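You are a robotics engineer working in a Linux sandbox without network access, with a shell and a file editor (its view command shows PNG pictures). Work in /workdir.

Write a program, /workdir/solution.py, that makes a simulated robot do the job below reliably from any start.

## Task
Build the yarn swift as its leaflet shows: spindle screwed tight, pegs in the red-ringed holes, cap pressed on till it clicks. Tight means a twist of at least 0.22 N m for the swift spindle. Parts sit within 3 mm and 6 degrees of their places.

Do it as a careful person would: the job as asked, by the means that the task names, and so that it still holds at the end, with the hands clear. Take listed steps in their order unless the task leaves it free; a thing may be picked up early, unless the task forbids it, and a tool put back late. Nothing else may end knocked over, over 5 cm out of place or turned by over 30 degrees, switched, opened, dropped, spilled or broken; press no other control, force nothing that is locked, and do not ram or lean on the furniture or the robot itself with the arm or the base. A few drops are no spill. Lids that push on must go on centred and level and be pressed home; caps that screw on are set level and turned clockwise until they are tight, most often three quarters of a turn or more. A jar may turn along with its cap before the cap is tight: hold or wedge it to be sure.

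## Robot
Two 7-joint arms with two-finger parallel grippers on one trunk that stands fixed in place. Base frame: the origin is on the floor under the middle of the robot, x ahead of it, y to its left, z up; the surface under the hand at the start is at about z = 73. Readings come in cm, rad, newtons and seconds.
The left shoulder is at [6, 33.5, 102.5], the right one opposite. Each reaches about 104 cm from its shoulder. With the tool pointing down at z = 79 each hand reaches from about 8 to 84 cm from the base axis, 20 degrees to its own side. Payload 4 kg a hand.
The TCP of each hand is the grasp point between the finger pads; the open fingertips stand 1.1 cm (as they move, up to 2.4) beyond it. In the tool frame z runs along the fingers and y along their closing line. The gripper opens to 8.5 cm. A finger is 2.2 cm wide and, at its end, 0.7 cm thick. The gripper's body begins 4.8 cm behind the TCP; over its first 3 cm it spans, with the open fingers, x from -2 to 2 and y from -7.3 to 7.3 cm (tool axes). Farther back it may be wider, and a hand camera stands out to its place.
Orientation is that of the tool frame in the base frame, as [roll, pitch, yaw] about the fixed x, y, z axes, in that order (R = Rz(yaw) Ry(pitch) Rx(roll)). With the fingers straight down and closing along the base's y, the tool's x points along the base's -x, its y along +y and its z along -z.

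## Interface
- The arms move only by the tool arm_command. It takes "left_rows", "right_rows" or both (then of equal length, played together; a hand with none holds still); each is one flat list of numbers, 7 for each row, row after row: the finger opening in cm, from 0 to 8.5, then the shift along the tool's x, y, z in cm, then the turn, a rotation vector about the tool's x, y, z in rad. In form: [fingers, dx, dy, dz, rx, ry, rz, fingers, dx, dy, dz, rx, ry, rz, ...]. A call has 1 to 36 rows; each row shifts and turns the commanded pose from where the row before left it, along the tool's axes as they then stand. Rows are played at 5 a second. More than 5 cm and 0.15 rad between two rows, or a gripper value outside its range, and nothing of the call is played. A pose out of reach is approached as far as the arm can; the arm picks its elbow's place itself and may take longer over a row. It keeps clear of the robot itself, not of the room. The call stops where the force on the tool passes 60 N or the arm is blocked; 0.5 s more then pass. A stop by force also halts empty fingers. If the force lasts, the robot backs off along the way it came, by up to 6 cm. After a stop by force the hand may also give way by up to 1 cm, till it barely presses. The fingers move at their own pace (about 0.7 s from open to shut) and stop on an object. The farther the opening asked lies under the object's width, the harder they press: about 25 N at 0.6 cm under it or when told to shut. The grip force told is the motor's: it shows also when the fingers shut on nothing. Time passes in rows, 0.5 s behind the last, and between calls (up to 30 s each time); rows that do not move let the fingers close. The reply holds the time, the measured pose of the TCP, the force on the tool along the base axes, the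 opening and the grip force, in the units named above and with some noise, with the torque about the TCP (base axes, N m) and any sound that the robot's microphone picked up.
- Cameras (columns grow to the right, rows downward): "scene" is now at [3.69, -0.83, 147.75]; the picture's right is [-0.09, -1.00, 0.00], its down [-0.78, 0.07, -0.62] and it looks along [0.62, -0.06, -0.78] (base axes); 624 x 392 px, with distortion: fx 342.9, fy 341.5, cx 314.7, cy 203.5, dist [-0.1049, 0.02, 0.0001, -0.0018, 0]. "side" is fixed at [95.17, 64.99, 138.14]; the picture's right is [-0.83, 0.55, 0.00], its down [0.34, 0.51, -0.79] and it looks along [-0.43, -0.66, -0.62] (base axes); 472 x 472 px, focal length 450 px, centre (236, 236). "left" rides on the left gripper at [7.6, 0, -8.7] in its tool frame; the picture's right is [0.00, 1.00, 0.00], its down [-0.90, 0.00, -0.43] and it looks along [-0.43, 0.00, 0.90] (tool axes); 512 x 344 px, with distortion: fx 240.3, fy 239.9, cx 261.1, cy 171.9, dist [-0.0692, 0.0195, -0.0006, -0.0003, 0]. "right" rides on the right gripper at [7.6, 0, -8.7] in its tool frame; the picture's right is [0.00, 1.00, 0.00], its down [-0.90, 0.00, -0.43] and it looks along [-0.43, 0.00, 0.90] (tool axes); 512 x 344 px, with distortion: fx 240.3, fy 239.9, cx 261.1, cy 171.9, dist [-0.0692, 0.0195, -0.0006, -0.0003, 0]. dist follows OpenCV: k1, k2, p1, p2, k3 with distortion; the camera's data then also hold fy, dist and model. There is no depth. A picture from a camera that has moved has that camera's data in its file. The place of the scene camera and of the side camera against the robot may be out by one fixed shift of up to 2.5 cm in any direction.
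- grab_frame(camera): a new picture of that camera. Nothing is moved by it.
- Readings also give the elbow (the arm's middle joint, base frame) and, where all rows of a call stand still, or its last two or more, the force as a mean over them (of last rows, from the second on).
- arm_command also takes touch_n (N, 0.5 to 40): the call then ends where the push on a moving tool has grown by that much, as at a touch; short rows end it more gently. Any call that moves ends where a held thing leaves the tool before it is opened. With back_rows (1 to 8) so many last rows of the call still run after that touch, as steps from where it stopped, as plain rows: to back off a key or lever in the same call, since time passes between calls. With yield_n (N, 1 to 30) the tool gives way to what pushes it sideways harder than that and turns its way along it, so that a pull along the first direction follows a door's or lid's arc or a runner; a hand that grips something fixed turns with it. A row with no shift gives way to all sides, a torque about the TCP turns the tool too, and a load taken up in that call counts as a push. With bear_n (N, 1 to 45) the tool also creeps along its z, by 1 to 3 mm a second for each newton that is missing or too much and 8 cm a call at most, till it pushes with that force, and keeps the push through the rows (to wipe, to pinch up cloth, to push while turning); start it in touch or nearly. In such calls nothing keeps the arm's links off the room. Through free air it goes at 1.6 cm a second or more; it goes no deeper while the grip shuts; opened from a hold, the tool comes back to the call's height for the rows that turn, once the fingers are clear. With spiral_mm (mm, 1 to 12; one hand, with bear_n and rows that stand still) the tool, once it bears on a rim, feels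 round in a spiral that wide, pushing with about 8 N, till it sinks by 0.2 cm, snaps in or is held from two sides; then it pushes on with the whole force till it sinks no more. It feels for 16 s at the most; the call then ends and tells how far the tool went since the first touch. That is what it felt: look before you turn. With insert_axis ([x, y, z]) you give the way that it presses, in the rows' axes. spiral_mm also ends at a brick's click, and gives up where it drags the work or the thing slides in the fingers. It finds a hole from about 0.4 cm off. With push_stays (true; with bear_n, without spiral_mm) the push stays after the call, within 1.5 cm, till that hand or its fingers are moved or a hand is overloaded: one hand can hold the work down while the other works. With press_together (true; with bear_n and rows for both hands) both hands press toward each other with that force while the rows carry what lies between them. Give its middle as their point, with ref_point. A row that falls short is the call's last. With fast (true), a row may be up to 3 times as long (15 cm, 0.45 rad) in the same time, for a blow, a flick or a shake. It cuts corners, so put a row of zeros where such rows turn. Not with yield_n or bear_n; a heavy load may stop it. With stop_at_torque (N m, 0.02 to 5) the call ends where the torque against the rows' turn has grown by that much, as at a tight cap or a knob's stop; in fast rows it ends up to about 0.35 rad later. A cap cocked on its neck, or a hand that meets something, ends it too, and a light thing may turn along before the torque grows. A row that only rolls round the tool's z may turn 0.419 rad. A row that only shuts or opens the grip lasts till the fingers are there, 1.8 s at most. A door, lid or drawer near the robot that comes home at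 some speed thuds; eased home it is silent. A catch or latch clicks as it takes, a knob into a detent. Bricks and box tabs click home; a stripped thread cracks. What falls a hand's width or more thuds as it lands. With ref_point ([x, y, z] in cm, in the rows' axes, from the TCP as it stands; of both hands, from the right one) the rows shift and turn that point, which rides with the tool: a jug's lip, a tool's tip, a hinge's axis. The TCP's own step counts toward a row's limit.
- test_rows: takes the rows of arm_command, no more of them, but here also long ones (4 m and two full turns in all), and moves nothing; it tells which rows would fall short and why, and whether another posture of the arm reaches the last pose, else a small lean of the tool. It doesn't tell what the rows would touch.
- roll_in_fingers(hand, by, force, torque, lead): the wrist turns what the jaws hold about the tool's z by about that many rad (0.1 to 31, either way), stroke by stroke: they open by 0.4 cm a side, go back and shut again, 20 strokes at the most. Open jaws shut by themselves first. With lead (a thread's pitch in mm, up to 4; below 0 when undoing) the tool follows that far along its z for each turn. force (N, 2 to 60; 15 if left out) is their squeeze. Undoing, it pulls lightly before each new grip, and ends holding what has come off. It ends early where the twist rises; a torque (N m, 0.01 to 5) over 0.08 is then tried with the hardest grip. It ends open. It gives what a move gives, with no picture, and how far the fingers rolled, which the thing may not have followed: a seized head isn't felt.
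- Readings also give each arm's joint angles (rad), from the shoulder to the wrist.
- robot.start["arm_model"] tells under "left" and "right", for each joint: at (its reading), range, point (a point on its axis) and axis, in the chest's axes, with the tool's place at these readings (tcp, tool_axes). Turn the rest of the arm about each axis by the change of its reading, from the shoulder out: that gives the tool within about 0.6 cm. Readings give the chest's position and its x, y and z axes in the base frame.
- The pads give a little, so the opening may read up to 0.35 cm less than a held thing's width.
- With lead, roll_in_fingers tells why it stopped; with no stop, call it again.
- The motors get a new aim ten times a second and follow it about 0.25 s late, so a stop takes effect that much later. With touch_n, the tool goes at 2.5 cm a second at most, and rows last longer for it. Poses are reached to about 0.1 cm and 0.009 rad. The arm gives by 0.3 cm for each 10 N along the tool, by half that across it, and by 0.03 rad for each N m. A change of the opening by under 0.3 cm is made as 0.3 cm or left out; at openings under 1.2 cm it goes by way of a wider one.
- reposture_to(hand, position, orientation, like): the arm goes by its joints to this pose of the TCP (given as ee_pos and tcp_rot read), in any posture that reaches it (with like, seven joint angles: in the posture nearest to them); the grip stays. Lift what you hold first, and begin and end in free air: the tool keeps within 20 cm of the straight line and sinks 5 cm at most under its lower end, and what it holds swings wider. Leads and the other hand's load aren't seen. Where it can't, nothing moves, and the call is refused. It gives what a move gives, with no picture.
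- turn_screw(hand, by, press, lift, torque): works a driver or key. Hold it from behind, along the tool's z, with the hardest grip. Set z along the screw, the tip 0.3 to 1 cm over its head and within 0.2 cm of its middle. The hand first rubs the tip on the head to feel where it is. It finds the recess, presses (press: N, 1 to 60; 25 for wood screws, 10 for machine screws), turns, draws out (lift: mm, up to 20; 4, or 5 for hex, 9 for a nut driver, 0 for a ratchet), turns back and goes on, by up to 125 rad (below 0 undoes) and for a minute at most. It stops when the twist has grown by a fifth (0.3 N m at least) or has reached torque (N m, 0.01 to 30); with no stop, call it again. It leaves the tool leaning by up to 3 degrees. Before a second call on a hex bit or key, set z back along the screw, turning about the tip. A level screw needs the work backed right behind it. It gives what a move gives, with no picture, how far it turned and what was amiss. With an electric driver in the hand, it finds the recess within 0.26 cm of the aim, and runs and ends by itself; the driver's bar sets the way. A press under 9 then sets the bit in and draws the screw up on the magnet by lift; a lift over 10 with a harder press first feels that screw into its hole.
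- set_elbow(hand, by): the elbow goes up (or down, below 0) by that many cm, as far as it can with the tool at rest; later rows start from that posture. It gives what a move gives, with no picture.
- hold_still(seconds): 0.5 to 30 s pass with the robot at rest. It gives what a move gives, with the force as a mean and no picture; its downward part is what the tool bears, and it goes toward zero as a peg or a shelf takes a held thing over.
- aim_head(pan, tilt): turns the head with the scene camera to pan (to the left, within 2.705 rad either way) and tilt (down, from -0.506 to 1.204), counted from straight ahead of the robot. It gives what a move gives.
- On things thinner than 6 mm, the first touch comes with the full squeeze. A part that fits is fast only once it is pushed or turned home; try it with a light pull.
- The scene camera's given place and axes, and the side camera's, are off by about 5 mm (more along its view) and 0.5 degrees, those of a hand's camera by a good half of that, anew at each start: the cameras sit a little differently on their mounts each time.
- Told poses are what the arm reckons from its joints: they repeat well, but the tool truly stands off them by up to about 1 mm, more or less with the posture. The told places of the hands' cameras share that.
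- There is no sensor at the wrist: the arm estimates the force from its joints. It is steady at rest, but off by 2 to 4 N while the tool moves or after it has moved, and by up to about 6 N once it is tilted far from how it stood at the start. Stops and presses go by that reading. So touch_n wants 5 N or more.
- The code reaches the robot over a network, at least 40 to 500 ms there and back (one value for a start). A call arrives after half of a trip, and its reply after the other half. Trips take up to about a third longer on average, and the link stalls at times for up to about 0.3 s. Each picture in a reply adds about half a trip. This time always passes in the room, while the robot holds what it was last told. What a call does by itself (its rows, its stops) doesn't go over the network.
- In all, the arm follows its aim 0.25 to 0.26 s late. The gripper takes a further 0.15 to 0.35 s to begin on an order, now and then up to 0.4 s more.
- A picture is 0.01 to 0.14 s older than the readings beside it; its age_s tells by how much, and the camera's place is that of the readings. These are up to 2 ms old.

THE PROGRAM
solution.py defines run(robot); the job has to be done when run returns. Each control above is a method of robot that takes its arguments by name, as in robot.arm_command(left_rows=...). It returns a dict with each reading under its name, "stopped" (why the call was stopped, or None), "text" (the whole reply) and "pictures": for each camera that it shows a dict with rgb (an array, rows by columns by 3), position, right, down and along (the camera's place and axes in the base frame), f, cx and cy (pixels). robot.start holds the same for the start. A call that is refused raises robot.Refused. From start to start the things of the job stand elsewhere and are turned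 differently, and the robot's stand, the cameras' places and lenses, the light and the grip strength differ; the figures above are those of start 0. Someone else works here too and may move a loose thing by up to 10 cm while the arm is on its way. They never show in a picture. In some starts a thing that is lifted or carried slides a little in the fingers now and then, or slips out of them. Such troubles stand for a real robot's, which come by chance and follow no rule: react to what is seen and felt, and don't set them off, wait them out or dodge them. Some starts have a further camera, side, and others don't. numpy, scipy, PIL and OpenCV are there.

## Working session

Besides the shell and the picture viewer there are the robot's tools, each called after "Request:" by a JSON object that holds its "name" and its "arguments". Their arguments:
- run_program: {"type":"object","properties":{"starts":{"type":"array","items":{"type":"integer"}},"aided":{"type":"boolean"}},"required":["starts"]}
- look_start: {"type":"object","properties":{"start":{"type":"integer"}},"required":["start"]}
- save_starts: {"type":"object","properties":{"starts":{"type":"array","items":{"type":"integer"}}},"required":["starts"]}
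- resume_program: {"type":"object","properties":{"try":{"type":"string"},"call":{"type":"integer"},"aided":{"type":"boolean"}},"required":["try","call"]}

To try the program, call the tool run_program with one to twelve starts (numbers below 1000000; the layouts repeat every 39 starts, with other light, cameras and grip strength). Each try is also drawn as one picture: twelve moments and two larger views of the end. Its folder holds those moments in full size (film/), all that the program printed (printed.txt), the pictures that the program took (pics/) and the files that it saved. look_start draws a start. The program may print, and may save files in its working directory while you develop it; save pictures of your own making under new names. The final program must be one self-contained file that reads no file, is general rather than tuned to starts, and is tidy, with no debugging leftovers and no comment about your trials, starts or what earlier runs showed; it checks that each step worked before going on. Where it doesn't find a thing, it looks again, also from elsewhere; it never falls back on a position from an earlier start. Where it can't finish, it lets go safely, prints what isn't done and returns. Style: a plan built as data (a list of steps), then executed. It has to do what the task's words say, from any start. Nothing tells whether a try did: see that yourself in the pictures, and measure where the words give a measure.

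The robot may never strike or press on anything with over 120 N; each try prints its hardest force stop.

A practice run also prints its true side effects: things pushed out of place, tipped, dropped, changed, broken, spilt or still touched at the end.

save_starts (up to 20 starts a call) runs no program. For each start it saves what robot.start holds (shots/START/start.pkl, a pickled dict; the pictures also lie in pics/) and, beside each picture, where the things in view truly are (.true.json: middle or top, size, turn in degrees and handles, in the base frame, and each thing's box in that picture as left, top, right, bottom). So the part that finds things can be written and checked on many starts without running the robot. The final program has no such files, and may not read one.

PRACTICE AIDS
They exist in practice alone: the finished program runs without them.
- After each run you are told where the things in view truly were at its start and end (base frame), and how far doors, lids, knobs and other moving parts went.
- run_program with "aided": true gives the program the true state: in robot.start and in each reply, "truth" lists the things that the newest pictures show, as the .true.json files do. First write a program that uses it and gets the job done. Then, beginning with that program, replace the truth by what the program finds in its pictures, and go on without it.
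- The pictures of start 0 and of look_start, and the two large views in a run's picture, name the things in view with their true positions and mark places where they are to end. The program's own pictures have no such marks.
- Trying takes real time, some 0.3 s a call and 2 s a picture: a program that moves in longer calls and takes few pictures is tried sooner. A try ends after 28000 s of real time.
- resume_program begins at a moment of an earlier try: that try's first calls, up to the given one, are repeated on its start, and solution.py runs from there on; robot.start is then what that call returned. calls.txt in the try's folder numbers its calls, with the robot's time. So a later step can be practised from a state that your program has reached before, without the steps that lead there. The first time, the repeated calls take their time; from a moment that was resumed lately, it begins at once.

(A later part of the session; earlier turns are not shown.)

```bash
cd /workdir && cat src/c_vision.py src/d_finding.py
```

```text
# ---------------------------------------------------------------- pictures

class View:
    """A hand camera's picture, freed of its distortion, where it was taken, and the hands in it."""

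    def __init__(self, picture, mount, hands):
        lens = np.array([[picture["f"], 0, picture["cx"]],
                         [0, picture.get("fy", picture["f"]), picture["cy"]], [0, 0, 1.0]])
        height, width = picture["rgb"].shape[:2]
        self.lens = lens + [[0, 0, 20], [0, 0, 12], [0, 0, 0]]
        u, v = cv2.initUndistortRectifyMap(lens, np.array(picture.get("dist", np.zeros(5)), float),
                                           None, self.lens, (width + 40, height + 24), cv2.CV_32FC1)
        self.image = cv2.remap(picture["rgb"].astype(np.float32), u, v, cv2.INTER_CUBIC,
                               borderMode=cv2.BORDER_REPLICATE)
        self.smooth = cv2.GaussianBlur(self.image, (0, 0), 0.6)
        self.inside = (u > 1) & (u < width - 2) & (v > 1) & (v < height - 2)
        told = shift(picture["position"])
        told[:3, :3] = Rotation.from_matrix(
            np.array([picture["right"], picture["down"], picture["along"]]).T).as_matrix()
        self.tool = told @ inverse(CAMERA)
        self.mount, self.hands = mount, hands

    @property
    def camera(self):
        return self.tool @ self.mount

    def project(self, points, camera=None):
        """Pixels and depths of points of the base frame."""
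        local = carry(inverse(self.camera if camera is None else camera), points) @ self.lens.T
        return local[..., :2] / np.maximum(local[..., 2:], 0.5), local[..., 2]

    def shadow(self, things, margin):
        """The pixels that the things cover, widened by a margin."""
        mask = np.zeros(self.inside.shape, np.uint8)
        for thing in things:
            for solid in thing.shape.solids:
                pixels, depth = self.project(carry(thing.pose, solid.corners))
                if (depth > 0.5).sum() > 2:
                    corners = pixels[depth > 0.5].clip(-4000, 4000).round().astype(np.int32)
                    cv2.fillConvexPoly(mask, cv2.convexHull(corners), 1)
        return cv2.dilate(mask, np.ones((2 * margin + 1,) * 2, np.uint8)) > 0


def facing(view, point):
    """A frame at the point whose z runs along the line of sight."""
    along = unit(point - place_of(view.camera))
    return shift(point) @ turn(unit(np.cross(Z, along)) * np.arccos(along[2]))


def sample(image, pixels):
    pixels = pixels.astype(np.float32)
    return cv2.remap(image, pixels[..., 0], pixels[..., 1], cv2.INTER_LINEAR)


# ---------------------------------------------------------------- fitting edges

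Edges = namedtuple("Edges", "points normals weights pixels offsets strengths")


def visible_edges(view, thing, blockers):
    """The thing's edge samples that show clearly in the view: points, pixels, normals, weights."""
    eye = place_of(view.camera)
    rows = thing.shape.contours(carry(inverse(thing.pose), eye))
    points = carry(thing.pose, rows[:, :3])
    pixels, depth = view.project(points)
    ahead, _ = view.project(carry(thing.pose, rows[:, :3] + 0.05 * rows[:, 3:6]))
    normals = unit(ahead - pixels)[:, ::-1] * [1, -1]
    keep = (depth > 3) & (length(ahead - pixels) > 0.012 * view.lens[0, 0] / np.maximum(depth, 1))
    keep &= sample(view.inside.astype(np.float32), pixels[None])[0] > 0.99
    keep[keep] = ~thing.hides(eye, points[keep], 0.06)
    for other in blockers:
        keep[keep] = ~other.hides(eye, points[keep], -0.12 if other.kind == "fingers" else 0.06)
    rows, points, pixels, normals = rows[keep], points[keep], pixels[keep], normals[keep]
    weights = rows[:, 6].copy()
    a, b = cKDTree(pixels).query_pairs(3.5, output_type="ndarray").T
    gap = np.abs(((pixels[a] - pixels[b]) * normals[a]).sum(1))
    crowded = (np.abs((normals[a] * normals[b]).sum(1)) > 0.97) & (gap > 0.6) & (gap < 2.6)
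    weights[np.r_[a[crowded], b[crowded]]] *= 0.15
    return rows[:, :3], pixels, normals, weights


def seek_edges(view, thing, blockers, reach):
    """Looks across each visible edge of the thing for the steps in the picture."""
    points, pixels, normals, weights = visible_edges(view, thing, blockers)
    if len(points) < 4:
        return None
    steps = np.arange(-reach - 1.5, reach + 1.6, 0.5)
    across = pixels[:, None] + steps[:, None] * normals[:, None]
    along = normals[:, None, ::-1] * [0.7, -0.7]
    colours = sum(sample(view.smooth, across + k * along) for k in (-1, 0, 1)) / 3
    slope = length(colours[:, 4:] - colours[:, :-4]) / 2
    before, peak, after = slope[:, :-2], slope[:, 1:-1], slope[:, 2:]
    bend = np.minimum(before - 2 * peak + after, -1e-6)
    offsets = steps[3:-3] + 0.25 * (before - after) / bend
    strength = np.where((peak > before) & (peak >= after), np.clip((peak - 2.5) / 10, 0, 1), 0)
    strength *= np.sqrt(peak / np.maximum(peak.max(1, keepdims=True), 1e-6))
    best = np.argsort(-strength, 1)[:, :3 + reach // 4]
    return Edges(points, normals, weights, pixels, np.take_along_axis(offsets, best, 1),
                 np.take_along_axis(strength, best, 1))


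def match(edges, slid, slack):
    """For samples slid along their normals: the miss to the likeliest step, and its support."""
    misses = edges.offsets - slid[..., None]
    support = edges.strengths / (1 + (misses / slack) ** 2) ** 2
    best = support.argmax(-1)[..., None]
    return np.take_along_axis(misses, best, -1)[..., 0], np.take_along_axis(support, best, -1)[..., 0]


# A sight is one thing in one view. Each of its links names an unknown twist, given in a
# frame, that moves the thing (sign 1) or the camera (sign -1).
Sight = namedtuple("Sight", "view thing blockers links")
Link = namedtuple("Link", "unknown frame sign")


def unknown(spreads, spread, frame, sign=1):
    """Adds an unknown twist with that prior spread to the list, and returns a link to it."""
    spreads.append(spread)
    return Link(len(spreads) - 1, frame, sign)


def group_links(spreads, things, spread, frame):
    """Links for things that move as one, but for the play of a bar in another's notch."""
    whole = unknown(spreads, spread, frame)
    return [[unknown(spreads, (0.02, 0.02, 0, 0, 0, 0.015), thing.pose), whole] if n and thing.kind in BARS else [whole]
            for n, thing in enumerate(things)]


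def moved(sight, values):
    """A sight's thing as it stands against its view, with the unknown twists applied."""
    pose = sight.thing.pose
    for link in sight.links:
        motion = twist(values[link.unknown])
        pose = link.frame @ (motion if link.sign > 0 else inverse(motion)) @ inverse(link.frame) @ pose
    return sight.thing.at(pose)


def sliding(sight, edges, values):
    """How far the twists have slid each sample along its normal, and how fast they do so."""
    view = sight.view
    points = carry(moved(sight, values).pose, edges.points)
    pixels, depth = view.project(points)
    rate = edges.normals @ view.lens[:2]
    rate[:, 2] -= (edges.normals * pixels).sum(1)
    rate = rate / depth[:, None] @ view.camera[:3, :3].T
    jacobian = np.zeros((len(points), len(values), 6))
    for link in sight.links:
        parts = rate, np.cross(points - place_of(link.frame), rate)
        jacobian[:, link.unknown] = link.sign * np.hstack([part @ link.frame[:3, :3] for part in parts])
    return ((pixels - edges.pixels) * edges.normals).sum(1), jacobian.reshape(len(points), -1)


def scan(sights, spreads, reach):
    """Of many twists drawn within the spreads, those under which most edge is borne out."""
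    spreads, random = np.array(spreads, float), np.random.default_rng(0)
    best, found = np.zeros_like(spreads), []
    for sight in sights:
        edges = seek_edges(sight.view, sight.thing, sight.blockers, reach)
        if edges is not None:
            found.append((edges, sliding(sight, edges, best)[1]))
    singly = [(np.eye(len(spreads))[n, :, None], 2.0) for n in reversed(range(len(spreads)))]
    for scale, slack in [(1.0, 3.5), (0.4, 2.5)] + singly + [(0.15, 2.0)]:
        trials = best + scale * spreads * random.normal(size=(400,) + spreads.shape)
        trials[0] = best
        total = -0.3 * ((trials / np.maximum(spreads, 1e-6)) ** 2).sum((1, 2))
        for edges, jacobian in found:
            total += match(edges, trials.reshape(400, -1) @ jacobian.T, slack)[1] @ edges.weights
        best = trials[total.argmax()]
    return best


def adjust(sights, spreads, reaches):
    """Finds the twists, with the given prior spreads, that lay the edges on the pictures.

    Edges are sought within each of the reaches in turn, in pixels. Returns the twists,
    and for each sight the amount of edge that is borne out and the amount that should show.
    """
    prior = 1 / np.maximum(np.ravel(spreads), 1e-5) ** 2
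    values = np.zeros((len(spreads), 6))
    for reach in reaches:
        if reach > 6:
            values = scan(sights, spreads, reach)
            continue
        found = [seek_edges(s.view, moved(s, values), s.blockers, reach) for s in sights]
        for slack in (reach * 0.6, reach * 0.45, reach * 0.3):
            normal, pull = np.diag(prior), -prior * values.ravel()
            for sight, edges in zip(sights, found):
                if edges is not None:
                    slid, jacobian = sliding(sight, edges, values)
                    miss, support = match(edges, slid, slack)
                    weighted = jacobian.T * (support * edges.weights / max(slack, 1.0))
                    normal += weighted @ jacobian
                    pull += weighted @ miss
            values += np.linalg.solve(normal, pull).reshape(-1, 6)
    scores = np.zeros((len(sights), 2))
    for score, sight, edges in zip(scores, sights, found):
        if edges is not None:
            support = match(edges, sliding(sight, edges, values)[0], 1.5)[1]
            score[:] = support @ edges.weights, edges.weights.sum()
    return values, scores


# ---------------------------------------------------------------- finding things by colour

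# Mean and spread of log(red / green), log(blue / green) and log(green), against the board's.
TINTS = {
    "board": ((0, 0, -0.1), (0.08, 0.08, 0.6)),
    "foot": ((0.46, -0.29, 0.2), (0.07, 0.07, 0.25)),
    "cross bar": ((0.67, -0.23, -0.05), (0.08, 0.1, 0.25)),
    "dark arm": ((0.47, -0.01, -0.25), (0.08, 0.08, 0.3)),
    "pale arm": ((0.3, -0.09, 0.48), (0.1, 0.07, 0.16)),
    "washer": ((0.2, 0.15, 0.62), (0.08, 0.08, 0.22)),
    "spindle": ((0.5, -0.08, -0.45), (0.09, 0.1, 0.45)),
    "peg": ((0.71, -0.32, -0.35), (0.09, 0.11, 0.4)),
    "cap": ((1.13, 0.09, -0.5), (0.18, 0.12, 0.45)),
}
TO_TINTS = np.float32([[1, 0, 0], [-1, -1, 1], [0, 1, 0]])
# Length, width and height of the patch of its colour that a lying part shows from above.
PATCHES = {
    "foot": (20, 3.4, 2.0), "cross bar": (20, 3.4, 2.0), "dark arm": (39, 3.0, 1.6),
    "pale arm": (39, 3.0, 1.6), "washer": (3.4, 3.4, 0.8), "spindle": (3.4, 3.4, 2.1),
    "peg": (8.0, 1.4, 0.9), "cap": (2.4, 2.4, 1.3),
}
# A bar's patch tells its line well, but less well where along it the bar lies.
SLIDES = sorted(np.arange(-7, 8) * 1.5, key=abs)
MAP_STEP = 0.5
MAP = np.stack(np.meshgrid(np.arange(5, 115, MAP_STEP), np.arange(-80, 80, MAP_STEP), indexing="ij"), -1)


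@lru_cache(64)
def likeness(view, kind):
    """For each pixel, how like the colour of that kind of thing it is, from 0 to 1."""
    logs = np.log(np.maximum(view.smooth, 0) + 8)
    tints = logs @ TO_TINTS
    board = (tints[..., 0] < -0.04) & (tints[..., 1] < -0.05) & (view.smooth[..., 1] > 35)
    if board.mean() < 0.02:
        return np.zeros(board.shape, np.float32)
    mean, spread = np.float32(TINTS[kind])
    mean += np.median(tints[board], 0)
    # An overexposed channel may be as bright as the others and the kind's colour suggest.
    hue = np.float32([mean[0], 0, mean[1]])
    logs = np.where(view.smooth > 205, (logs - hue).max(-1, keepdims=True) + hue, logs)
    return np.exp(-0.5 * (((logs @ TO_TINTS - mean) / spread) ** 2).sum(-1))


def colour_at(points, kind, views, covers):
    """How like the kind's colour the points look, and how well they are seen."""
    total, weight = np.zeros((2,) + points.shape[:-1], np.float32)
    for view in views:
        pixels, depth = view.project(points)
        free = view.inside & ~view.shadow(view.hands + covers, 2)
        seen = sample(free.astype(np.float32), pixels) * (depth > 3) * (30 / np.maximum(depth, 15)) ** 2
        total += seen * sample(likeness(view, kind), pixels)
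        weight += seen
    return total / np.maximum(weight, 1e-6), np.minimum(weight * 5, 1)


def patches(kind, size, height, yaws, views, covers, count=2):
    """The places (x, y, yaw) where a rectangle of the kind's colour shows best."""
    like, seen = colour_at(np.dstack([MAP, np.full(MAP.shape[:2], height)]), kind, views, covers)
    like = like * seen + 0.2 * (1 - seen)
    half = np.array(size) / 2
    span = np.arange(-int(length(half + 3) / MAP_STEP), int(length(half + 3) / MAP_STEP) + 1) * MAP_STEP
    x, y = np.meshgrid(span, span, indexing="ij")
    scores = []
    for yaw in yaws:
        c, s = np.cos(yaw), np.sin(yaw)
        out = np.maximum(np.abs(c * x + s * y) - half[0], np.abs(c * y - s * x) - half[1])
        inner, rim = np.clip(0.5 - out / MAP_STEP, 0, 1), (out > 0.9) & (out < 2.4)
        scores.append(cv2.filter2D(like, -1, inner / inner.sum() - 0.7 * rim / rim.sum()))
    best, turns, found = np.max(scores, 0), np.argmax(scores, 0), []
    while len(found) < count and best.max() > (0.15 if not found else 0.7 * found[0][0]):
        cell = np.unravel_index(best.argmax(), best.shape)
        found.append((best[cell], (*MAP[cell], yaws[turns[cell]])))
        best[length(MAP - MAP[cell]) < 3] = 0
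    return [place for _, place in found]


def lying(kind, x, y, z, yaw):
    """The pose of a turned part on its side, with the middle of its body over x, y."""
    radius, middle = BODIES[kind]
    return flat(x, y, z + radius, yaw) @ turn(Y * np.pi / 2) @ shift(-Z * middle)


def ways_to_rest(kind, x, y, z, yaw):
    """The poses in which a part may rest, given where its colour shows."""
    upright = flat(x, y, z, yaw)
    if kind in BARS:
        return [upright]
    if kind == "washer":
        return [upright, shift(Z * POST_HEIGHT) @ upright]
    if kind == "peg":
        return [lying(kind, x, y, z, yaw + a) for a in (0, np.pi)]
    on_side = [lying(kind, x, y, z, a) for a in np.arange(0, 360, 20) * DEG]
    if kind == "spindle":
        return on_side + [shift(Z * 2.0) @ upright]
    return on_side + [upright, upright @ shift(Z * CAP_HEIGHT) @ turn(X * np.pi)]


def middle_of(thing):
    return carry(thing.pose, (thing.shape.low + thing.shape.high) / 2)


def colour_shares(things, kind, views, others):
    """How much each of some things of one shape shows the colour of that kind."""
    skins = np.array([0.7 * thing.skin() + 0.3 * middle_of(thing) for thing in things])
    like, seen = colour_at(skins, kind, views, higher_than(skins[..., 2].max(1).mean(), others))
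    return (like * seen).mean(1) / np.maximum(seen.mean(1), 0.4)


def refit(things, views, others, spread, reaches):
    """The one motion that fits the things to the views, and the share and amount of edge that bear it out."""
    frame, spreads = shift(middle_of(things[0])), []
    linked = list(zip(things, group_links(spreads, things, spread, frame)))
    sights = [Sight(view, thing, view.hands + others + [t for t in things if t is not thing], links)
              for view in views for thing, links in linked]
    values, scores = adjust(sights, spreads, reaches)
    amount, expected = scores.sum(0)
    return frame @ twist(values[0]) @ inverse(frame), amount / max(expected, 1.0), amount


Fit = namedtuple("Fit", "thing share amount merit")


def fitted(thing, views, others, reaches):
    """A resting thing, slid and turned to fit the views."""
    motion, share, amount = refit([thing], views, others, (0.6, 0.6, 0, 0, 0, 0.15), reaches)
    return Fit(thing.at(motion @ thing.pose), share, amount, amount * share ** 2)


def least_share(kind):
    """The share of its edges that a thing must show, to count as seen. A bar's long ones prove little."""
    return 0.62 if kind in BARS else 0.36


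def best_fit(kind, guesses, views, others, possible=lambda thing: True):
    """Of several lists of poses, the pose that the views bear out best, fitted to them; None if none is."""
    def ranked(fits):
        return sorted(fits, key=lambda fit: -fit.merit)

    fits = []
    for poses in guesses:
        things = [Thing(kind, SHAPES[kind], pose) for pose in poses]
        if len(things) > 4:
            things = [fit.thing for fit in ranked(fitted(thing, views, others, (5,)) for thing in things)[:4]]
        new = [fitted(thing, views, others, (12, 4, 3, 2)) for thing in things]
        fits = ranked(fits + [fit for fit in new if fit.amount > 15 and possible(fit.thing)])
        if fits and fits[0].share > 0.7:
            break
    return fits[0].thing if fits and fits[0].share > least_share(kind) - 0.04 else None


def on_board(board, points, margin=0.0):
    local = carry(inverse(board.pose), points)
    return (np.abs(local[..., :2]) < BOARD_HALF - margin).all(-1)


def find_board(views, top):
    """The green board, as the rectangle of its size that holds the most green."""
    like, seen = colour_at(np.dstack([MAP, np.full(MAP.shape[:2], top)]), "board", views, [])
    green = cv2.morphologyEx((like * seen > 0.4).astype(np.uint8), cv2.MORPH_OPEN, np.ones((3, 3)))
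    if green.sum() * MAP_STEP ** 2 < 1500:
        return None
    places = patches("board", 2 * BOARD_HALF, top, np.arange(-15, 16, 1.5) * DEG, views, [], 1)
    return best_fit("board", [[flat(x, y, top, yaw)] for x, y, yaw in places], views, [])


def find(kind, views, board, others, lift=0.0):
    """A part of that kind, that high over the board, that is none of the others; or None."""
    if kind == "peg":
        for x, y in PEG_SOCKETS:
            pose = board.pose @ shift([x, y, SOCKET_HEIGHT])
            shaft = carry(pose, np.outer(np.arange(1, 7.5, 0.5), Z))[None]
            like, seen = colour_at(shaft, kind, views, [t for t in others if t.kind != "peg"])
            if (like * seen).mean() > 0.3 and all(t.distance(shaft[0]).min() > 0 for t in others):
                return best_fit(kind, [[pose]], views, others + [board])
    top = board.pose[2, 3] + lift
    span, width, height = PATCHES[kind]
    yaws = np.arange(0, 180, 120 / span if span > width else 180) * DEG
    guesses = []
    for x, y, yaw in patches(kind, (span, width), top + height, yaws, views, others):
        for on in {bool(on_board(board, [x, y, top], margin)) for margin in (-2.5, 2.5)}:
            poses = ways_to_rest(kind, x, y, top if on else top - BOARD_THICKNESS, yaw)
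            slides = [along for along in SLIDES if abs(along) < (0.3 * span if kind in BARS else 1)]
            guesses += [[pose @ shift(X * along) for pose in poses] for along in slides]

    def possible(thing):
        """Whether it lies at the height of what is under it, and has this colour, not that of its twin in size."""
        skin, middle = carry(thing.pose, thing.shape.skin()), middle_of(thing)
        sunk, likes = skin[:, 2].min() < top - 0.5, {}
        for twin in (other for other in PATCHES if PATCHES[other] == PATCHES[kind]):
            like, seen = colour_at((0.7 * skin + 0.3 * middle)[None], twin, views, others)
            likes[twin] = (like * seen).mean() / max(seen.mean(), 0.4)
        return likes[kind] >= max(0.15, *likes.values()) and sunk != on_board(board, middle, -0.5 if sunk else -1.0)

    return best_fit(kind, guesses, views, others + [board], possible)


def rough_mount(views):
    """Where the camera sits on the hand, by the open finger pads in its views."""
    fits = []
    for offset in lattice((0,), (-0.3, 0, 0.3), (-1.0, -0.5, 0, 0.5, 1.0)):
        for view in views:
            view.mount = CAMERA @ shift(offset)
        sights = [Sight(view, Thing("pads", OPEN_PADS, view.tool), [], [Link(0, view.camera, -1)])
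                  for view in views]
        values, scores = adjust(sights, [(0.3, 0.3, 0.4, 0, 0, 0.005)], (20, 4, 3, 2))
        fits.append((scores[:, 0].sum(), views[0].mount @ twist(values[0])))
    return max(fits, key=lambda fit: fit[0])[1]


def calibrate(views_by_hand, bars, others):
    """How each camera sits on its hand, from the bars and the open finger pads in its views.

    Returns the mounts, and the height by which the bars truly lie above where they were found.
    """
    spreads = [(0.15,) * 3 + (0.006,) * 3] * 2 + [(0, 0, 0.15, 0, 0, 0)]
    spreads += [(1, 1, 0.02, 0.001, 0.001, 0.05)] * len(bars)
    sights = []
    for hand, views in enumerate(views_by_hand):
        for view in views:
            mount = Link(hand, view.camera, -1)
            links = [Link(2, np.eye(4), 1), Link(len(spreads), view.tool, -1), mount]
            spreads.append((0.04,) * 3 + (0.001,) * 3)
            sights.append(Sight(view, Thing("pads", OPEN_PADS, view.tool), [], [mount]))
            for n, thing in enumerate(bars):
                blockers = view.hands + others + [b for b in bars if b is not thing]
                sights.append(Sight(view, thing, blockers, [Link(3 + n, thing.pose, 1)] + links))
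    values, _ = adjust(sights, spreads, (5, 4, 3, 2, 2))
    return [views[0].mount @ twist(value) for views, value in zip(views_by_hand, values)], values[2, 2]
```

```bash
cd /workdir && cat src/e_arm.py src/f_planning.py
```

```text
# ---------------------------------------------------------------- arms

ROW_SHIFT, ROW_TURN, CALL_ROWS = 4.5, 0.14, 36
EASY_POSTURE = np.array([0.1, 0.65, -0.6, 1.5, 0.35, 1.1, 2.0])
DOWN = np.diag([-1.0, 1, -1, 1])


def pointing(place, yaw, lean=0.0, lean_to=0.0):
    """A tool pose with the fingers down, their tips leaned towards the direction lean_to."""
    axis = np.array([np.sin(lean_to), -np.cos(lean_to), 0])
    return shift(place) @ turn(axis * lean) @ turn(Z * yaw) @ DOWN


def sweep(start, goal, about_tool=False, long_way=False, step=ROW_SHIFT, per_row=1):
    """Evenly spaced poses after start up to goal, turning about the vertical or the tool."""
    change = goal[:3, :3] @ start[:3, :3].T
    axis = start[:3, 2] if about_tool else Z
    swung = change @ axis
    swing = unit(np.cross(axis, swung)) * np.arccos(np.clip(axis @ swung, -1, 1))
    spin = rotation_vector(turn(-swing)[:3, :3] @ change) @ axis
    if long_way:
        spin -= np.copysign(2 * np.pi, spin)
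    if not about_tool:
        swing = turn(-Z * spin)[:3, :3] @ swing
    way = place_of(goal) - place_of(start)
    count = per_row * int(max(length(way) / step, np.hypot(spin, length(swing)) / ROW_TURN) + 1)
    poses = []
    for part in np.arange(1, count + 1) / count:
        turns = turn(swing * part), turn(axis * spin * part)
        pose = (turns[0] @ turns[1] if about_tool else turns[1] @ turns[0]) @ start
        pose[:3, 3] = place_of(start) + way * part
        poses.append(pose)
    return poses


class Chain:
    """An arm's joints, to tell beforehand what it can reach. Works on batches of postures."""

    def __init__(self, model, chest):
        self.at = np.array(model["at"])
        self.low, self.high = np.array(model["range"]).T
        self.points = carry(chest, model["point"])
        self.axes = unit(np.array(model["axis"]) @ chest[:3, :3].T)
        tool = shift(model["tcp"])
        tool[:3, :3] = Rotation.from_matrix(np.transpose(model["tool_axes"])).as_matrix()
        self.tool = chest @ tool
        self.shoulder = self.points[1]

    def forward(self, joints):
        """The tool's poses, and the joints' points and axes."""
        pose = np.tile(np.eye(4), (len(joints), 1, 1))
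        step, points, axes = pose.copy(), [], []
        for point, axis, angles in zip(self.points, self.axes, (joints - self.at).T):
            points.append(pose[:, :3, :3] @ point + pose[:, :3, 3])
            axes.append(pose[:, :3, :3] @ axis)
            cross = np.cross(np.eye(3), axis)
            step[:, :3, :3] = (np.eye(3) + np.sin(angles)[:, None, None] * cross
                               + (1 - np.cos(angles))[:, None, None] * (cross @ cross))
            step[:, :3, 3] = point - step[:, :3, :3] @ point
            pose = pose @ step
        return pose @ self.tool, np.stack(points, 1), np.stack(axes, 1)

    def approach(self, joints, goals, rounds, ease):
        """Postures that reach the goals, drawn towards the easy one, and by how much they miss."""
        for _ in range(rounds):
            tool, points, axes = self.forward(joints)
            error = np.c_[(goals - tool)[:, :3, 3] / 30,
                          rotation_vector(goals[:, :3, :3] @ tool[:, :3, :3].transpose(0, 2, 1))]
            miss = length(error) * 30
            error /= np.maximum(length(error) / 0.7, 1)[:, None]
            rates = np.concatenate([np.cross(axes, tool[:, None, :3, 3] - points) / 30, axes], 2)
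            drift = ease * (EASY_POSTURE - joints) * [0, 0, 1, 0, 0, 0, 0]
            error -= (drift[:, None] @ rates)[:, 0]
            gains = np.linalg.solve(rates.transpose(0, 2, 1) @ rates + 1e-3 * np.eye(6), error[..., None])
            joints = joints + drift + (rates @ gains)[..., 0]
            joints[:, 3] = np.maximum(joints[:, 3], 0.12)
        return joints, miss

    def strain(self, joints, miss):
        """A cost that grows as a posture nears the ends of its joints, and is infinite beyond."""
        room = np.minimum(joints - self.low, self.high - joints)
        cost = (np.maximum(1 - room / [0.4, 0.3, 0.4, 0.5, 0.4, 0.35, 0.6], 0) ** 2).sum(1) * 4
        return np.where((miss < 0.1) & (room > 0.1).all(1), cost, np.inf)

    def solve(self, goals):
        """Easy postures for the goals, and their strain."""
        goals = np.asarray(goals)
        joints = np.tile(EASY_POSTURE, (len(goals), 1))
        rolled = np.linalg.solve(self.forward(joints[:1])[0], goals)
        joints[:, 6] += np.arctan2(rolled[:, 1, 0] - rolled[:, 0, 1], rolled[:, 0, 0] + rolled[:, 1, 1])
        joints, _ = self.approach(joints, goals, 7, 0.5)
        joints, miss = self.approach(joints, goals, 4, 0.0)
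        joints[:, 6] = wrap(joints[:, 6])
        return joints, self.strain(joints, miss)

    def can_follow(self, joints, poses):
        """Whether the arm gets along the poses from that posture, without winding up its wrist."""
        joints = joints[None]
        for pose in poses[::2] + poses[-1:]:
            joints, miss = self.approach(joints, pose[None], 3, 0.1)
            beyond = np.maximum(self.low - joints, joints - self.high)[0]
            if miss[0] > 1.0 or (beyond > [0, 0, 0, 0, 0, 0.05, 0.3]).any():
                return False
        return True


class Arm:
    """One arm with its hand: what it was told, what it reads, and what it holds."""

    def __init__(self, robot, side):
        self.robot, self.side = robot, side
        self.sign = 1 if side == "left" else -1
        chest = shift(robot.start["chest position"])
        chest[:3, :3] = np.transpose(robot.start["chest axes"])
        self.chain = Chain(robot.start["arm_model"][side], chest)
        self.mount = CAMERA
        self.other = self.held = self.held_name = self.destination = None
        self.heard_click = False
        self.take_in(robot.start, True)
        self.opening = min(self.width, FULL_OPENING)

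    def take_in(self, reply, anew):
        """Keeps a reply's readings; anew says that the arm now aims where it stands."""
        def read(name):
            return np.array(reply[f"{self.side}_{name}"], float)

        self.pose = shift(read("ee_pos"))
        self.pose[:3, :3] = Rotation.from_euler("xyz", read("tcp_rot")).as_matrix()
        self.joints, self.width = read("joint angles"), float(read("width"))
        self.force, self.moment = read("wrist_force"), read("moment")
        self.stopped = reply["stopped"]
        self.heard_click |= bool(re.search("heard:.*(snap|click)", reply["text"]))
        if anew or self.stopped:
            self.aim = self.pose

    def call(self, control, **arguments):
        """One of the robot's controls that moves the hand by itself."""
        self.take_in(getattr(self.robot, control)(hand=self.side, **arguments), True)

    def rows_through(self, poses):
        rows = []
        for pose in poses:
            step = inverse(self.aim) @ pose
            rows += [self.opening, *place_of(step), *rotation_vector(step)]
            self.aim = pose
        return [float(number) for number in rows]

    def fell_short(self):
        off = inverse(self.aim) @ self.pose
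        if length(place_of(off)) > 1.0 or length(rotation_vector(off)) > 0.08:
            self.aim = self.pose
            return True
        return bool(self.stopped)

    def go(self, goal, step=ROW_SHIFT, **options):
        """A straight move that comes to rest."""
        return play({self: sweep(self.aim, goal, step=step) + [goal]}, **options)

    def contorted(self):
        """Whether the arm stands far from the easy posture for its pose, as with a flipped wrist."""
        return np.abs(self.joints - self.chain.solve([self.aim])[0][0])[:6].max() > 1.1

    def unwind(self, goal):
        """Goes to the goal by the joints, if the posture is far from the easy one there."""
        easy = self.chain.solve([goal])[0][0]
        if self.contorted() or abs(self.joints[6] - easy[6]) > 3:
            self.call("reposture_to", position=place_of(goal).tolist(), like=easy.tolist(),
                      orientation=Rotation.from_matrix(goal[:3, :3]).as_euler("xyz").tolist())

    def fingers(self, opening):
        self.opening = float(np.clip(opening, 0, FULL_OPENING))
        play({self: [self.aim]})

    def grips(self, width):
        """Whether the fingers stand as they do on a thing that wide."""
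        return abs(self.width - width + 0.1) < 0.45

    def look(self):
        picture = self.robot.grab_frame(camera=self.side)["pictures"][self.side]
        own = [thing for thing in self.body() if thing.kind != "palm"]
        return View(picture, self.mount, own + self.other.body())

    def body(self):
        """The hand as it stands, and what it holds."""
        things = [Thing("fingers", finger_shape(round(self.width, 1)), self.pose),
                  Thing("palm", PALM, self.pose)]
        return things + ([self.held.at(self.pose @ self.held.pose)] if self.held else [])


def play(moves, **options):
    """Moves each arm through its poses, one to a row. Tells whether they got to the last."""
    count = max(map(len, moves.values()))
    moves = {arm: poses + poses[-1:] * (count - len(poses)) for arm, poses in moves.items()}
    for first in range(0, count, CALL_ROWS):
        rows = {f"{arm.side}_rows": arm.rows_through(poses[first:first + CALL_ROWS])
                for arm, poses in moves.items()}
        reply = next(iter(moves)).robot.arm_command(**rows, **options)
        for arm in moves:
            arm.take_in(reply, "bear_n" in options)
        if any([arm.fell_short() for arm in moves]):
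            return False
    return True


def fly(moves):
    """Plays a long move, after which the arms aim anew from where they have got to."""
    arrived = play(moves)
    for arm in moves:
        arm.aim = arm.pose
    return arrived


# ---------------------------------------------------------------- room to move

class Relief:
    """How high things stand over each spot, to keep hands and loads clear of them."""

    STEP, CORNER, SIZE = 0.2, np.array([0.0, -90.0]), (650, 900)

    def __init__(self, things, floor):
        self.floor, self.widened = floor, {}
        self.ground = np.full(self.SIZE, floor, np.float32)
        self.top = np.zeros(self.SIZE, np.float32)
        for thing in things:
            if thing.kind == "board":
                corners = self.cells(carry(thing.pose, BOARD_CORNERS * 1.01))
                cv2.fillConvexPoly(self.ground, corners[:, ::-1].astype(np.int32), float(thing.pose[2, 3]))
            for solid in thing.shape.solids:
                self.add(solid, thing.pose)

    def add(self, solid, pose):
        corners = carry(pose, solid.corners)
        cells = self.cells(corners)
        low, high = cells.min(0), cells.max(0) + 1
        covered = np.zeros(high - low, np.uint8)
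        cv2.fillConvexPoly(covered, cv2.convexHull((cells - low)[:, ::-1].astype(np.int32)), 1)
        spots = lattice(*map(range, low, high)) * self.STEP + self.CORNER
        planes = solid.planes @ inverse(pose)
        planes = planes[planes[:, 2] > 0.2]
        height = (-(spots @ planes[:, :2].T + planes[:, 3]) / planes[:, 2]).min(1, initial=corners[:, 2].max())
        patch = self.top[low[0]:high[0], low[1]:high[1]]
        np.maximum(patch, covered * height.reshape(covered.shape), out=patch)

    def cells(self, points):
        cells = np.round((points[..., :2] - self.CORNER) / self.STEP).astype(int)
        return cells.clip(0, np.subtract(self.SIZE, 1))

    def overlap(self, points, margin):
        """By how much each set of points must rise to keep that margin from things and stay off the floor."""
        if margin not in self.widened:
            disc = cv2.getStructuringElement(cv2.MORPH_ELLIPSE, (2 * round(margin / self.STEP) + 1,) * 2)
            self.widened[margin] = np.maximum(cv2.dilate(self.top, disc) + margin / 2, self.ground + 0.04)
        cells = self.cells(points)
        return (self.widened[margin][cells[..., 0], cells[..., 1]] - points[..., 2]).max(-1)

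    def clear(self, points, margin):
        return self.overlap(points, margin) < 0

    def crowding(self, poses, opening):
        """A cost for how near the hand comes to things in these poses; infinite if it touches."""
        fingers = carry_each(poses, finger_shape(round(opening, 1)).skin())
        palm = carry_each(poses, PALM.skin(1.6))
        cost = np.where(self.clear(fingers, 0.2) & self.clear(palm - 0.4 * Z, 1.0), 0.0, np.inf)
        return cost + 1.0 * ~self.clear(fingers, 0.6) + 0.7 * ~self.clear(palm - 1.2 * Z, 2.4)


def hand_points(arm, opening):
    """Points on the hand and its load, in the tool's frame."""
    points = [finger_shape(round(opening, 1)).skin(), PALM.skin(1.6)]
    return np.vstack(points + ([carry(arm.held.pose, arm.held.shape.skin())] if arm.held else []))


def limbs(chain, joints):
    """Points along the middle of the upper arm and the forearm, for each posture."""
    points = chain.forward(joints)[1]
    parts = np.linspace(0, 1, 7)[:, None]
    return np.concatenate([points[:, None, a] * (1 - parts) + points[:, None, b] * parts
                           for a, b in ((1, 3), (3, 5))], 1)


def gaps_to(other, poses, points):
    """For each pose, how far these points of a hand keep from the other arm, up to 5 cm."""
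    skin = [carry(thing.pose, thing.shape.skin(1.6)) for thing in other.body()]
    placed = carry_each(np.asarray(poses), points)
    near = cKDTree(np.vstack(skin)).query(placed, distance_upper_bound=5)[0]
    core = cKDTree(limbs(other.chain, other.joints[None])[0]).query(placed, distance_upper_bound=10)[0]
    return np.minimum(near, core - 5).min(1, initial=5)


def arch(heights):
    """The lowest profile without a dip that is nowhere under the heights."""
    profile, at = heights.copy(), 0
    while at < len(heights) - 1:
        span = ((heights[at + 1:] - heights[at]) / np.arange(1, len(heights) - at)).argmax() + 1
        profile[at:at + span + 1] = np.linspace(heights[at], heights[at + span], span + 1)
        at += span
    return profile


# How far a way may bulge to the side and upwards, and how high over the table it keeps.
DIRECT = ((0, 0), (0, 8))
DETOURS = DIRECT + ((12, 0), (-12, 0), (12, 10), (-12, 10), (24, 4), (-24, 4), (0, 18))
HEADROOM = 4.2


def route(arm, goal, relief, bulges=DIRECT):
    """Poses that take the hand up, over things and down to the goal; None if there are none."""
    start, points = arm.aim, hand_points(arm, max(arm.opening, arm.width))
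    sideways = unit(np.cross(Z, place_of(goal - start)) + 1e-3 * Y)
    least_gap = min(2.5, gaps_to(arm.other, [start], points[::3])[0] - 0.3)
    for about_tool, long_way in ((False, False), (True, False), (True, True), (False, True)):
        straight = np.array([start] + sweep(start, goal, about_tool, long_way, per_row=3))
        bulge = np.minimum(1.5 * np.sin(np.linspace(0, np.pi, len(straight))), 1)
        for aside, over in bulges:
            way = straight.copy()
            way[:, :3, 3] += aside * bulge[:, None] * sideways
            placed = carry_each(way, points)
            lifts = np.max([relief.overlap(placed, 1.6) + 0.6, over * bulge,
                            relief.floor + HEADROOM - placed[..., 2].min(1)], 0)
            tops = [raised(*row) for row in zip(way[::3], arch(maximum_filter1d(lifts, 5)[::3]))]
            poses = sweep(start, tops[0], step=2.5) + tops[:1]
            poses += [pose for a, b in zip(tops, tops[1:]) for pose in sweep(a, b, step=ROW_SHIFT + 0.3)]
            poses += tops[-1:] + sweep(tops[-1], goal, step=2.5)
            if gaps_to(arm.other, poses, points[::3]).min() > least_gap and arm.chain.can_follow(arm.joints, poses):
                return poses + [goal]
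    return None


# ---------------------------------------------------------------- grips

Grip = namedtuple("Grip", "pose cost")
Transfer = namedtuple("Transfer", "cost arm hold opening goal")
WIDTHS = {"foot": 3.4, "cross bar": 3.4, "dark arm": 3.0, "pale arm": 3.0,
          "washer": 4.0, "spindle": 4.2, "peg": 1.8, "cap": 2.6}
# For turned parts: the height that is gripped, and how far the fingertips may pass it.
HOLDS = {"washer": (0.2, (0.5, 0.1)), "spindle": (2.0, (1.0,)),
         "peg": (6.6, (1.4, 0.6, 0.0)), "cap": (1.35, (1.0, 0.6, 0.2))}
HOVER, PLAY, SQUEEZE = 5.0, (2.2, 1.0), 0.8


@lru_cache(None)
def grips(kind):
    """The tool's poses on a part, all with the fingers closing along the part's y."""
    def grip(point, tilt, beyond, cost):
        back = shift(Z * (beyond - fingertip(WIDTHS[kind])))
        return Grip(shift(point) @ turn(Y * tilt * DEG) @ DOWN @ back, cost)

    if kind in BARS:
        return [grip([along, 0, 0.2 + 1.1 * abs(np.sin(tilt * DEG))], tilt, 0, cost + (tilt / 30) ** 2)
                for along, cost in ((3.4, 0), (4.4, 0.8), (-3.4, 2.5), (-4.4, 3.3), (6.5, 4))
                for tilt in range(-30, 31, 10)]
    height, passes = HOLDS[kind]
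    tilts = (-10, 0, 10, 20, 180) if kind == "washer" else np.arange(-180, 180, 11.25)
    return [grip(Z * height, tilt, beyond, n) for n, beyond in enumerate(passes) for tilt in tilts]


def likenesses(kind, pose):
    """The poses in which a part fills the same place as in this one."""
    if kind in BARS:
        return np.array([pose, pose @ turn(Z * np.pi)])
    if abs(pose[2, 2]) < 0.95:
        pose = pose @ turn(Z * np.arctan2(pose[2, 1], pose[2, 0]))
    return np.array([pose @ turn(Z * angle) for angle in np.arange(0, 360, 15) * DEG])


def hand_costs(arm, tools, relief, opening, hover):
    """What it costs to have the tool in each pose and that far above it, and the wrist's angle."""
    costs, wrists = np.full(len(tools), np.inf), np.zeros(len(tools))
    lean = np.arccos(np.clip(-tools[:, 2, 2], -1, 1))
    fit = np.flatnonzero((lean < 62 * DEG) & (np.abs(tools[:, 2, 1]) < 0.27))
    if len(fit):
        joints, strain = arm.chain.solve(tools[fit])
        strain = (strain + arm.chain.solve(raised(tools[fit], hover))[1]) / 2
        wrists[fit] = joints[:, 6]
        fit, strain = fit[np.isfinite(strain)], strain[np.isfinite(strain)]
    if len(fit):
        costs[fit] = (strain + relief.crowding(tools[fit], opening) + (lean[fit] / (35 * DEG)) ** 2
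                      + 12 * np.abs(tools[fit, 2, 1]))
    return costs, wrists


def transfers(kind, start, goals, arm_costs, relief, entry):
    """For each goal, the cheapest way to take the part from the start and set it there."""
    on_part = np.array([grip.pose for grip in grips(kind)])
    grip_costs = np.array([grip.cost for grip in grips(kind)])
    starts = likenesses(kind, start)
    if kind in BARS:
        edge = shift(Z * 0.8)
        starts = np.array([raised(pose, abs(lean) * 2.6) @ edge @ turn(X * lean) @ inverse(edge)
                           for pose in starts for lean in (0, 0.12, -0.12, 0.24, -0.24)])
    ends = np.array([likenesses(kind, goal) for goal in goals])
    picks = starts[None] @ on_part[:, None]
    best = [Transfer(np.inf, None, None, None, None)] * len(goals)
    for arm, arm_cost in arm_costs.items():
        tries = [hand_costs(arm, picks.reshape(-1, 4, 4), relief, WIDTHS[kind] + gap, HOVER) for gap in PLAY]
        pick_costs = np.array([costs + n for n, (costs, _) in enumerate(tries)]).reshape(2, *picks.shape[:2])
        pick_wrists = tries[0][1].reshape(picks.shape[:2])
        for g in np.flatnonzero(np.isfinite(pick_costs).any((0, 2))):
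            tools = ends.reshape(-1, 4, 4) @ on_part[g]
            costs, wrists = hand_costs(arm, tools, relief, WIDTHS[kind] + PLAY[1], entry + 2)
            if entry:
                # A hand that leans in from the other's side leaves that one no room to watch.
                costs += 5 * np.maximum(arm.sign * tools[:, 1, 2], 0)
            costs, wrists = costs.reshape(ends.shape[:2]), wrists.reshape(ends.shape[:2])
            total = (arm_cost + grip_costs[g] + pick_costs[:, g].min(0)[:, None] + costs[:, None]
                     + 0.15 * np.abs(wrists[:, None] - pick_wrists[g][:, None])
                     + 0.05 * np.abs(pick_wrists[g] - arm.joints[6])[:, None])
            for n, table in enumerate(total):
                s, e = np.unravel_index(table.argmin(), table.shape)
                if table[s, e] < best[n].cost:
                    hold = inverse(start) @ starts[s], on_part[g]
                    opening = WIDTHS[kind] + PLAY[pick_costs[:, g, s].argmin()]
                    best[n] = Transfer(table[s, e], arm, hold, opening, ends[n, e])
    return best


# ---------------------------------------------------------------- places to look from

def viewpoints(mount, target, leans, distances):
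    """Tool poses from which the hand's camera has the target in the upper middle of its picture."""
    poses = []
    for lean, distance, side, up in lattice(np.multiply(leans, DEG), distances, (-1, 1), (0.05, 0.35)):
        camera = turn(Y * lean) @ shift(Z * distance) @ turn(X * np.pi) @ turn(Z * side * np.pi / 2) @ turn(X * -up)
        poses.append(camera @ inverse(mount))
    bearings = np.array([shift(target) @ turn(Z * angle) for angle in np.arange(0, 360, 15) * DEG])
    return (bearings[:, None] @ np.array(poses)).reshape(-1, 4, 4)


def telling(eye, part, blockers, direction):
    """How much a part's edges near its nose, seen from the eye, tell of its place along a direction."""
    rows = part.shape.contours(carry(inverse(part.pose), eye))
    points, tangents = carry(part.pose, rows[:, :3]), rows[:, 3:6] @ part.pose[:3, :3].T
    weights = rows[:, 6] / (1 + (length(rows[:, :3] - Z * part.shape.low[2]) / 3) ** 2)
    weights *= ~np.any([part.hides(eye, points, 0.06)] + [t.hides(eye, points, -0.3) for t in blockers], 0)
    return weights @ (unit(np.cross(tangents, points - eye)) @ direction * 20 / length(points - eye)) ** 2


def ranked_viewpoints(arm, target, relief, blockers, leans, distances):
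    """Reachable, unhindered viewpoints of the target, best first.

    If the other hand holds a part, those are preferred that show what its own camera cannot tell.
    """
    other, tools = arm.other, viewpoints(arm.mount, target, leans, distances)
    tools = np.vstack([tools[tools[:, 2, 2] < -0.55], arm.aim[None]])
    joints, costs = arm.chain.solve(tools)
    costs += relief.crowding(raised(tools, -2.0), FULL_OPENING)
    costs += 0.02 * length((tools - arm.aim)[:, :3, 3]) + 0.1 * np.abs(joints[:, 6] - arm.joints[6])
    cameras = tools @ arm.mount
    sights = target - cameras[:, :3, 3]
    centred = (unit(sights) * cameras[:, :3, 2]).sum(1) > 0.92
    steep = -unit(sights)[:, 2] > np.cos((max(leans) + 2) * DEG)
    costs += np.where(centred & steep & (length(sights) < max(distances) + 1), 0.08 * length(sights), np.inf)
    gaps = length(limbs(arm.chain, joints)[:, :, None] - limbs(other.chain, other.joints[None])).min((1, 2))
    costs += np.where(gaps < 14, np.inf, np.maximum(22 - gaps, 0) * 0.2)
    fit = np.flatnonzero(np.isfinite(costs))
    around = target + np.vstack([circle(1.0, 0.3, 6), Z * 1.2])
    eyes, points = np.repeat(cameras[fit, :3, 3], len(around), 0), np.tile(around, (len(fit), 1))
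    hidden = np.any([thing.hides(eyes, points) for thing in blockers], 0).reshape(-1, len(around)).sum(1)
    costs[fit] += np.where(hidden > 3, np.inf, hidden)
    if other.held:
        *hand, part = other.body()
        depth = unit(target - place_of(other.pose @ other.mount))
        eyes, which = np.unique(cameras[fit, :3, 3].round(1), axis=0, return_inverse=True)
        told = np.array([telling(eye, part, hand, depth) for eye in eyes])
        costs[fit] += 4 * np.sqrt(told.max(initial=0.1) / (told[which.ravel()] + 0.1))
        if part.kind == "peg":
            costs += 4 * (unit(sights[:, :2]) @ unit(depth[:2])) ** 2
    for n in np.argsort(costs)[:np.isfinite(costs).sum()]:
        if gaps_to(other, tools[n:n + 1], hand_points(arm, FULL_OPENING))[0] > 3.5:
            yield tools[n]
```

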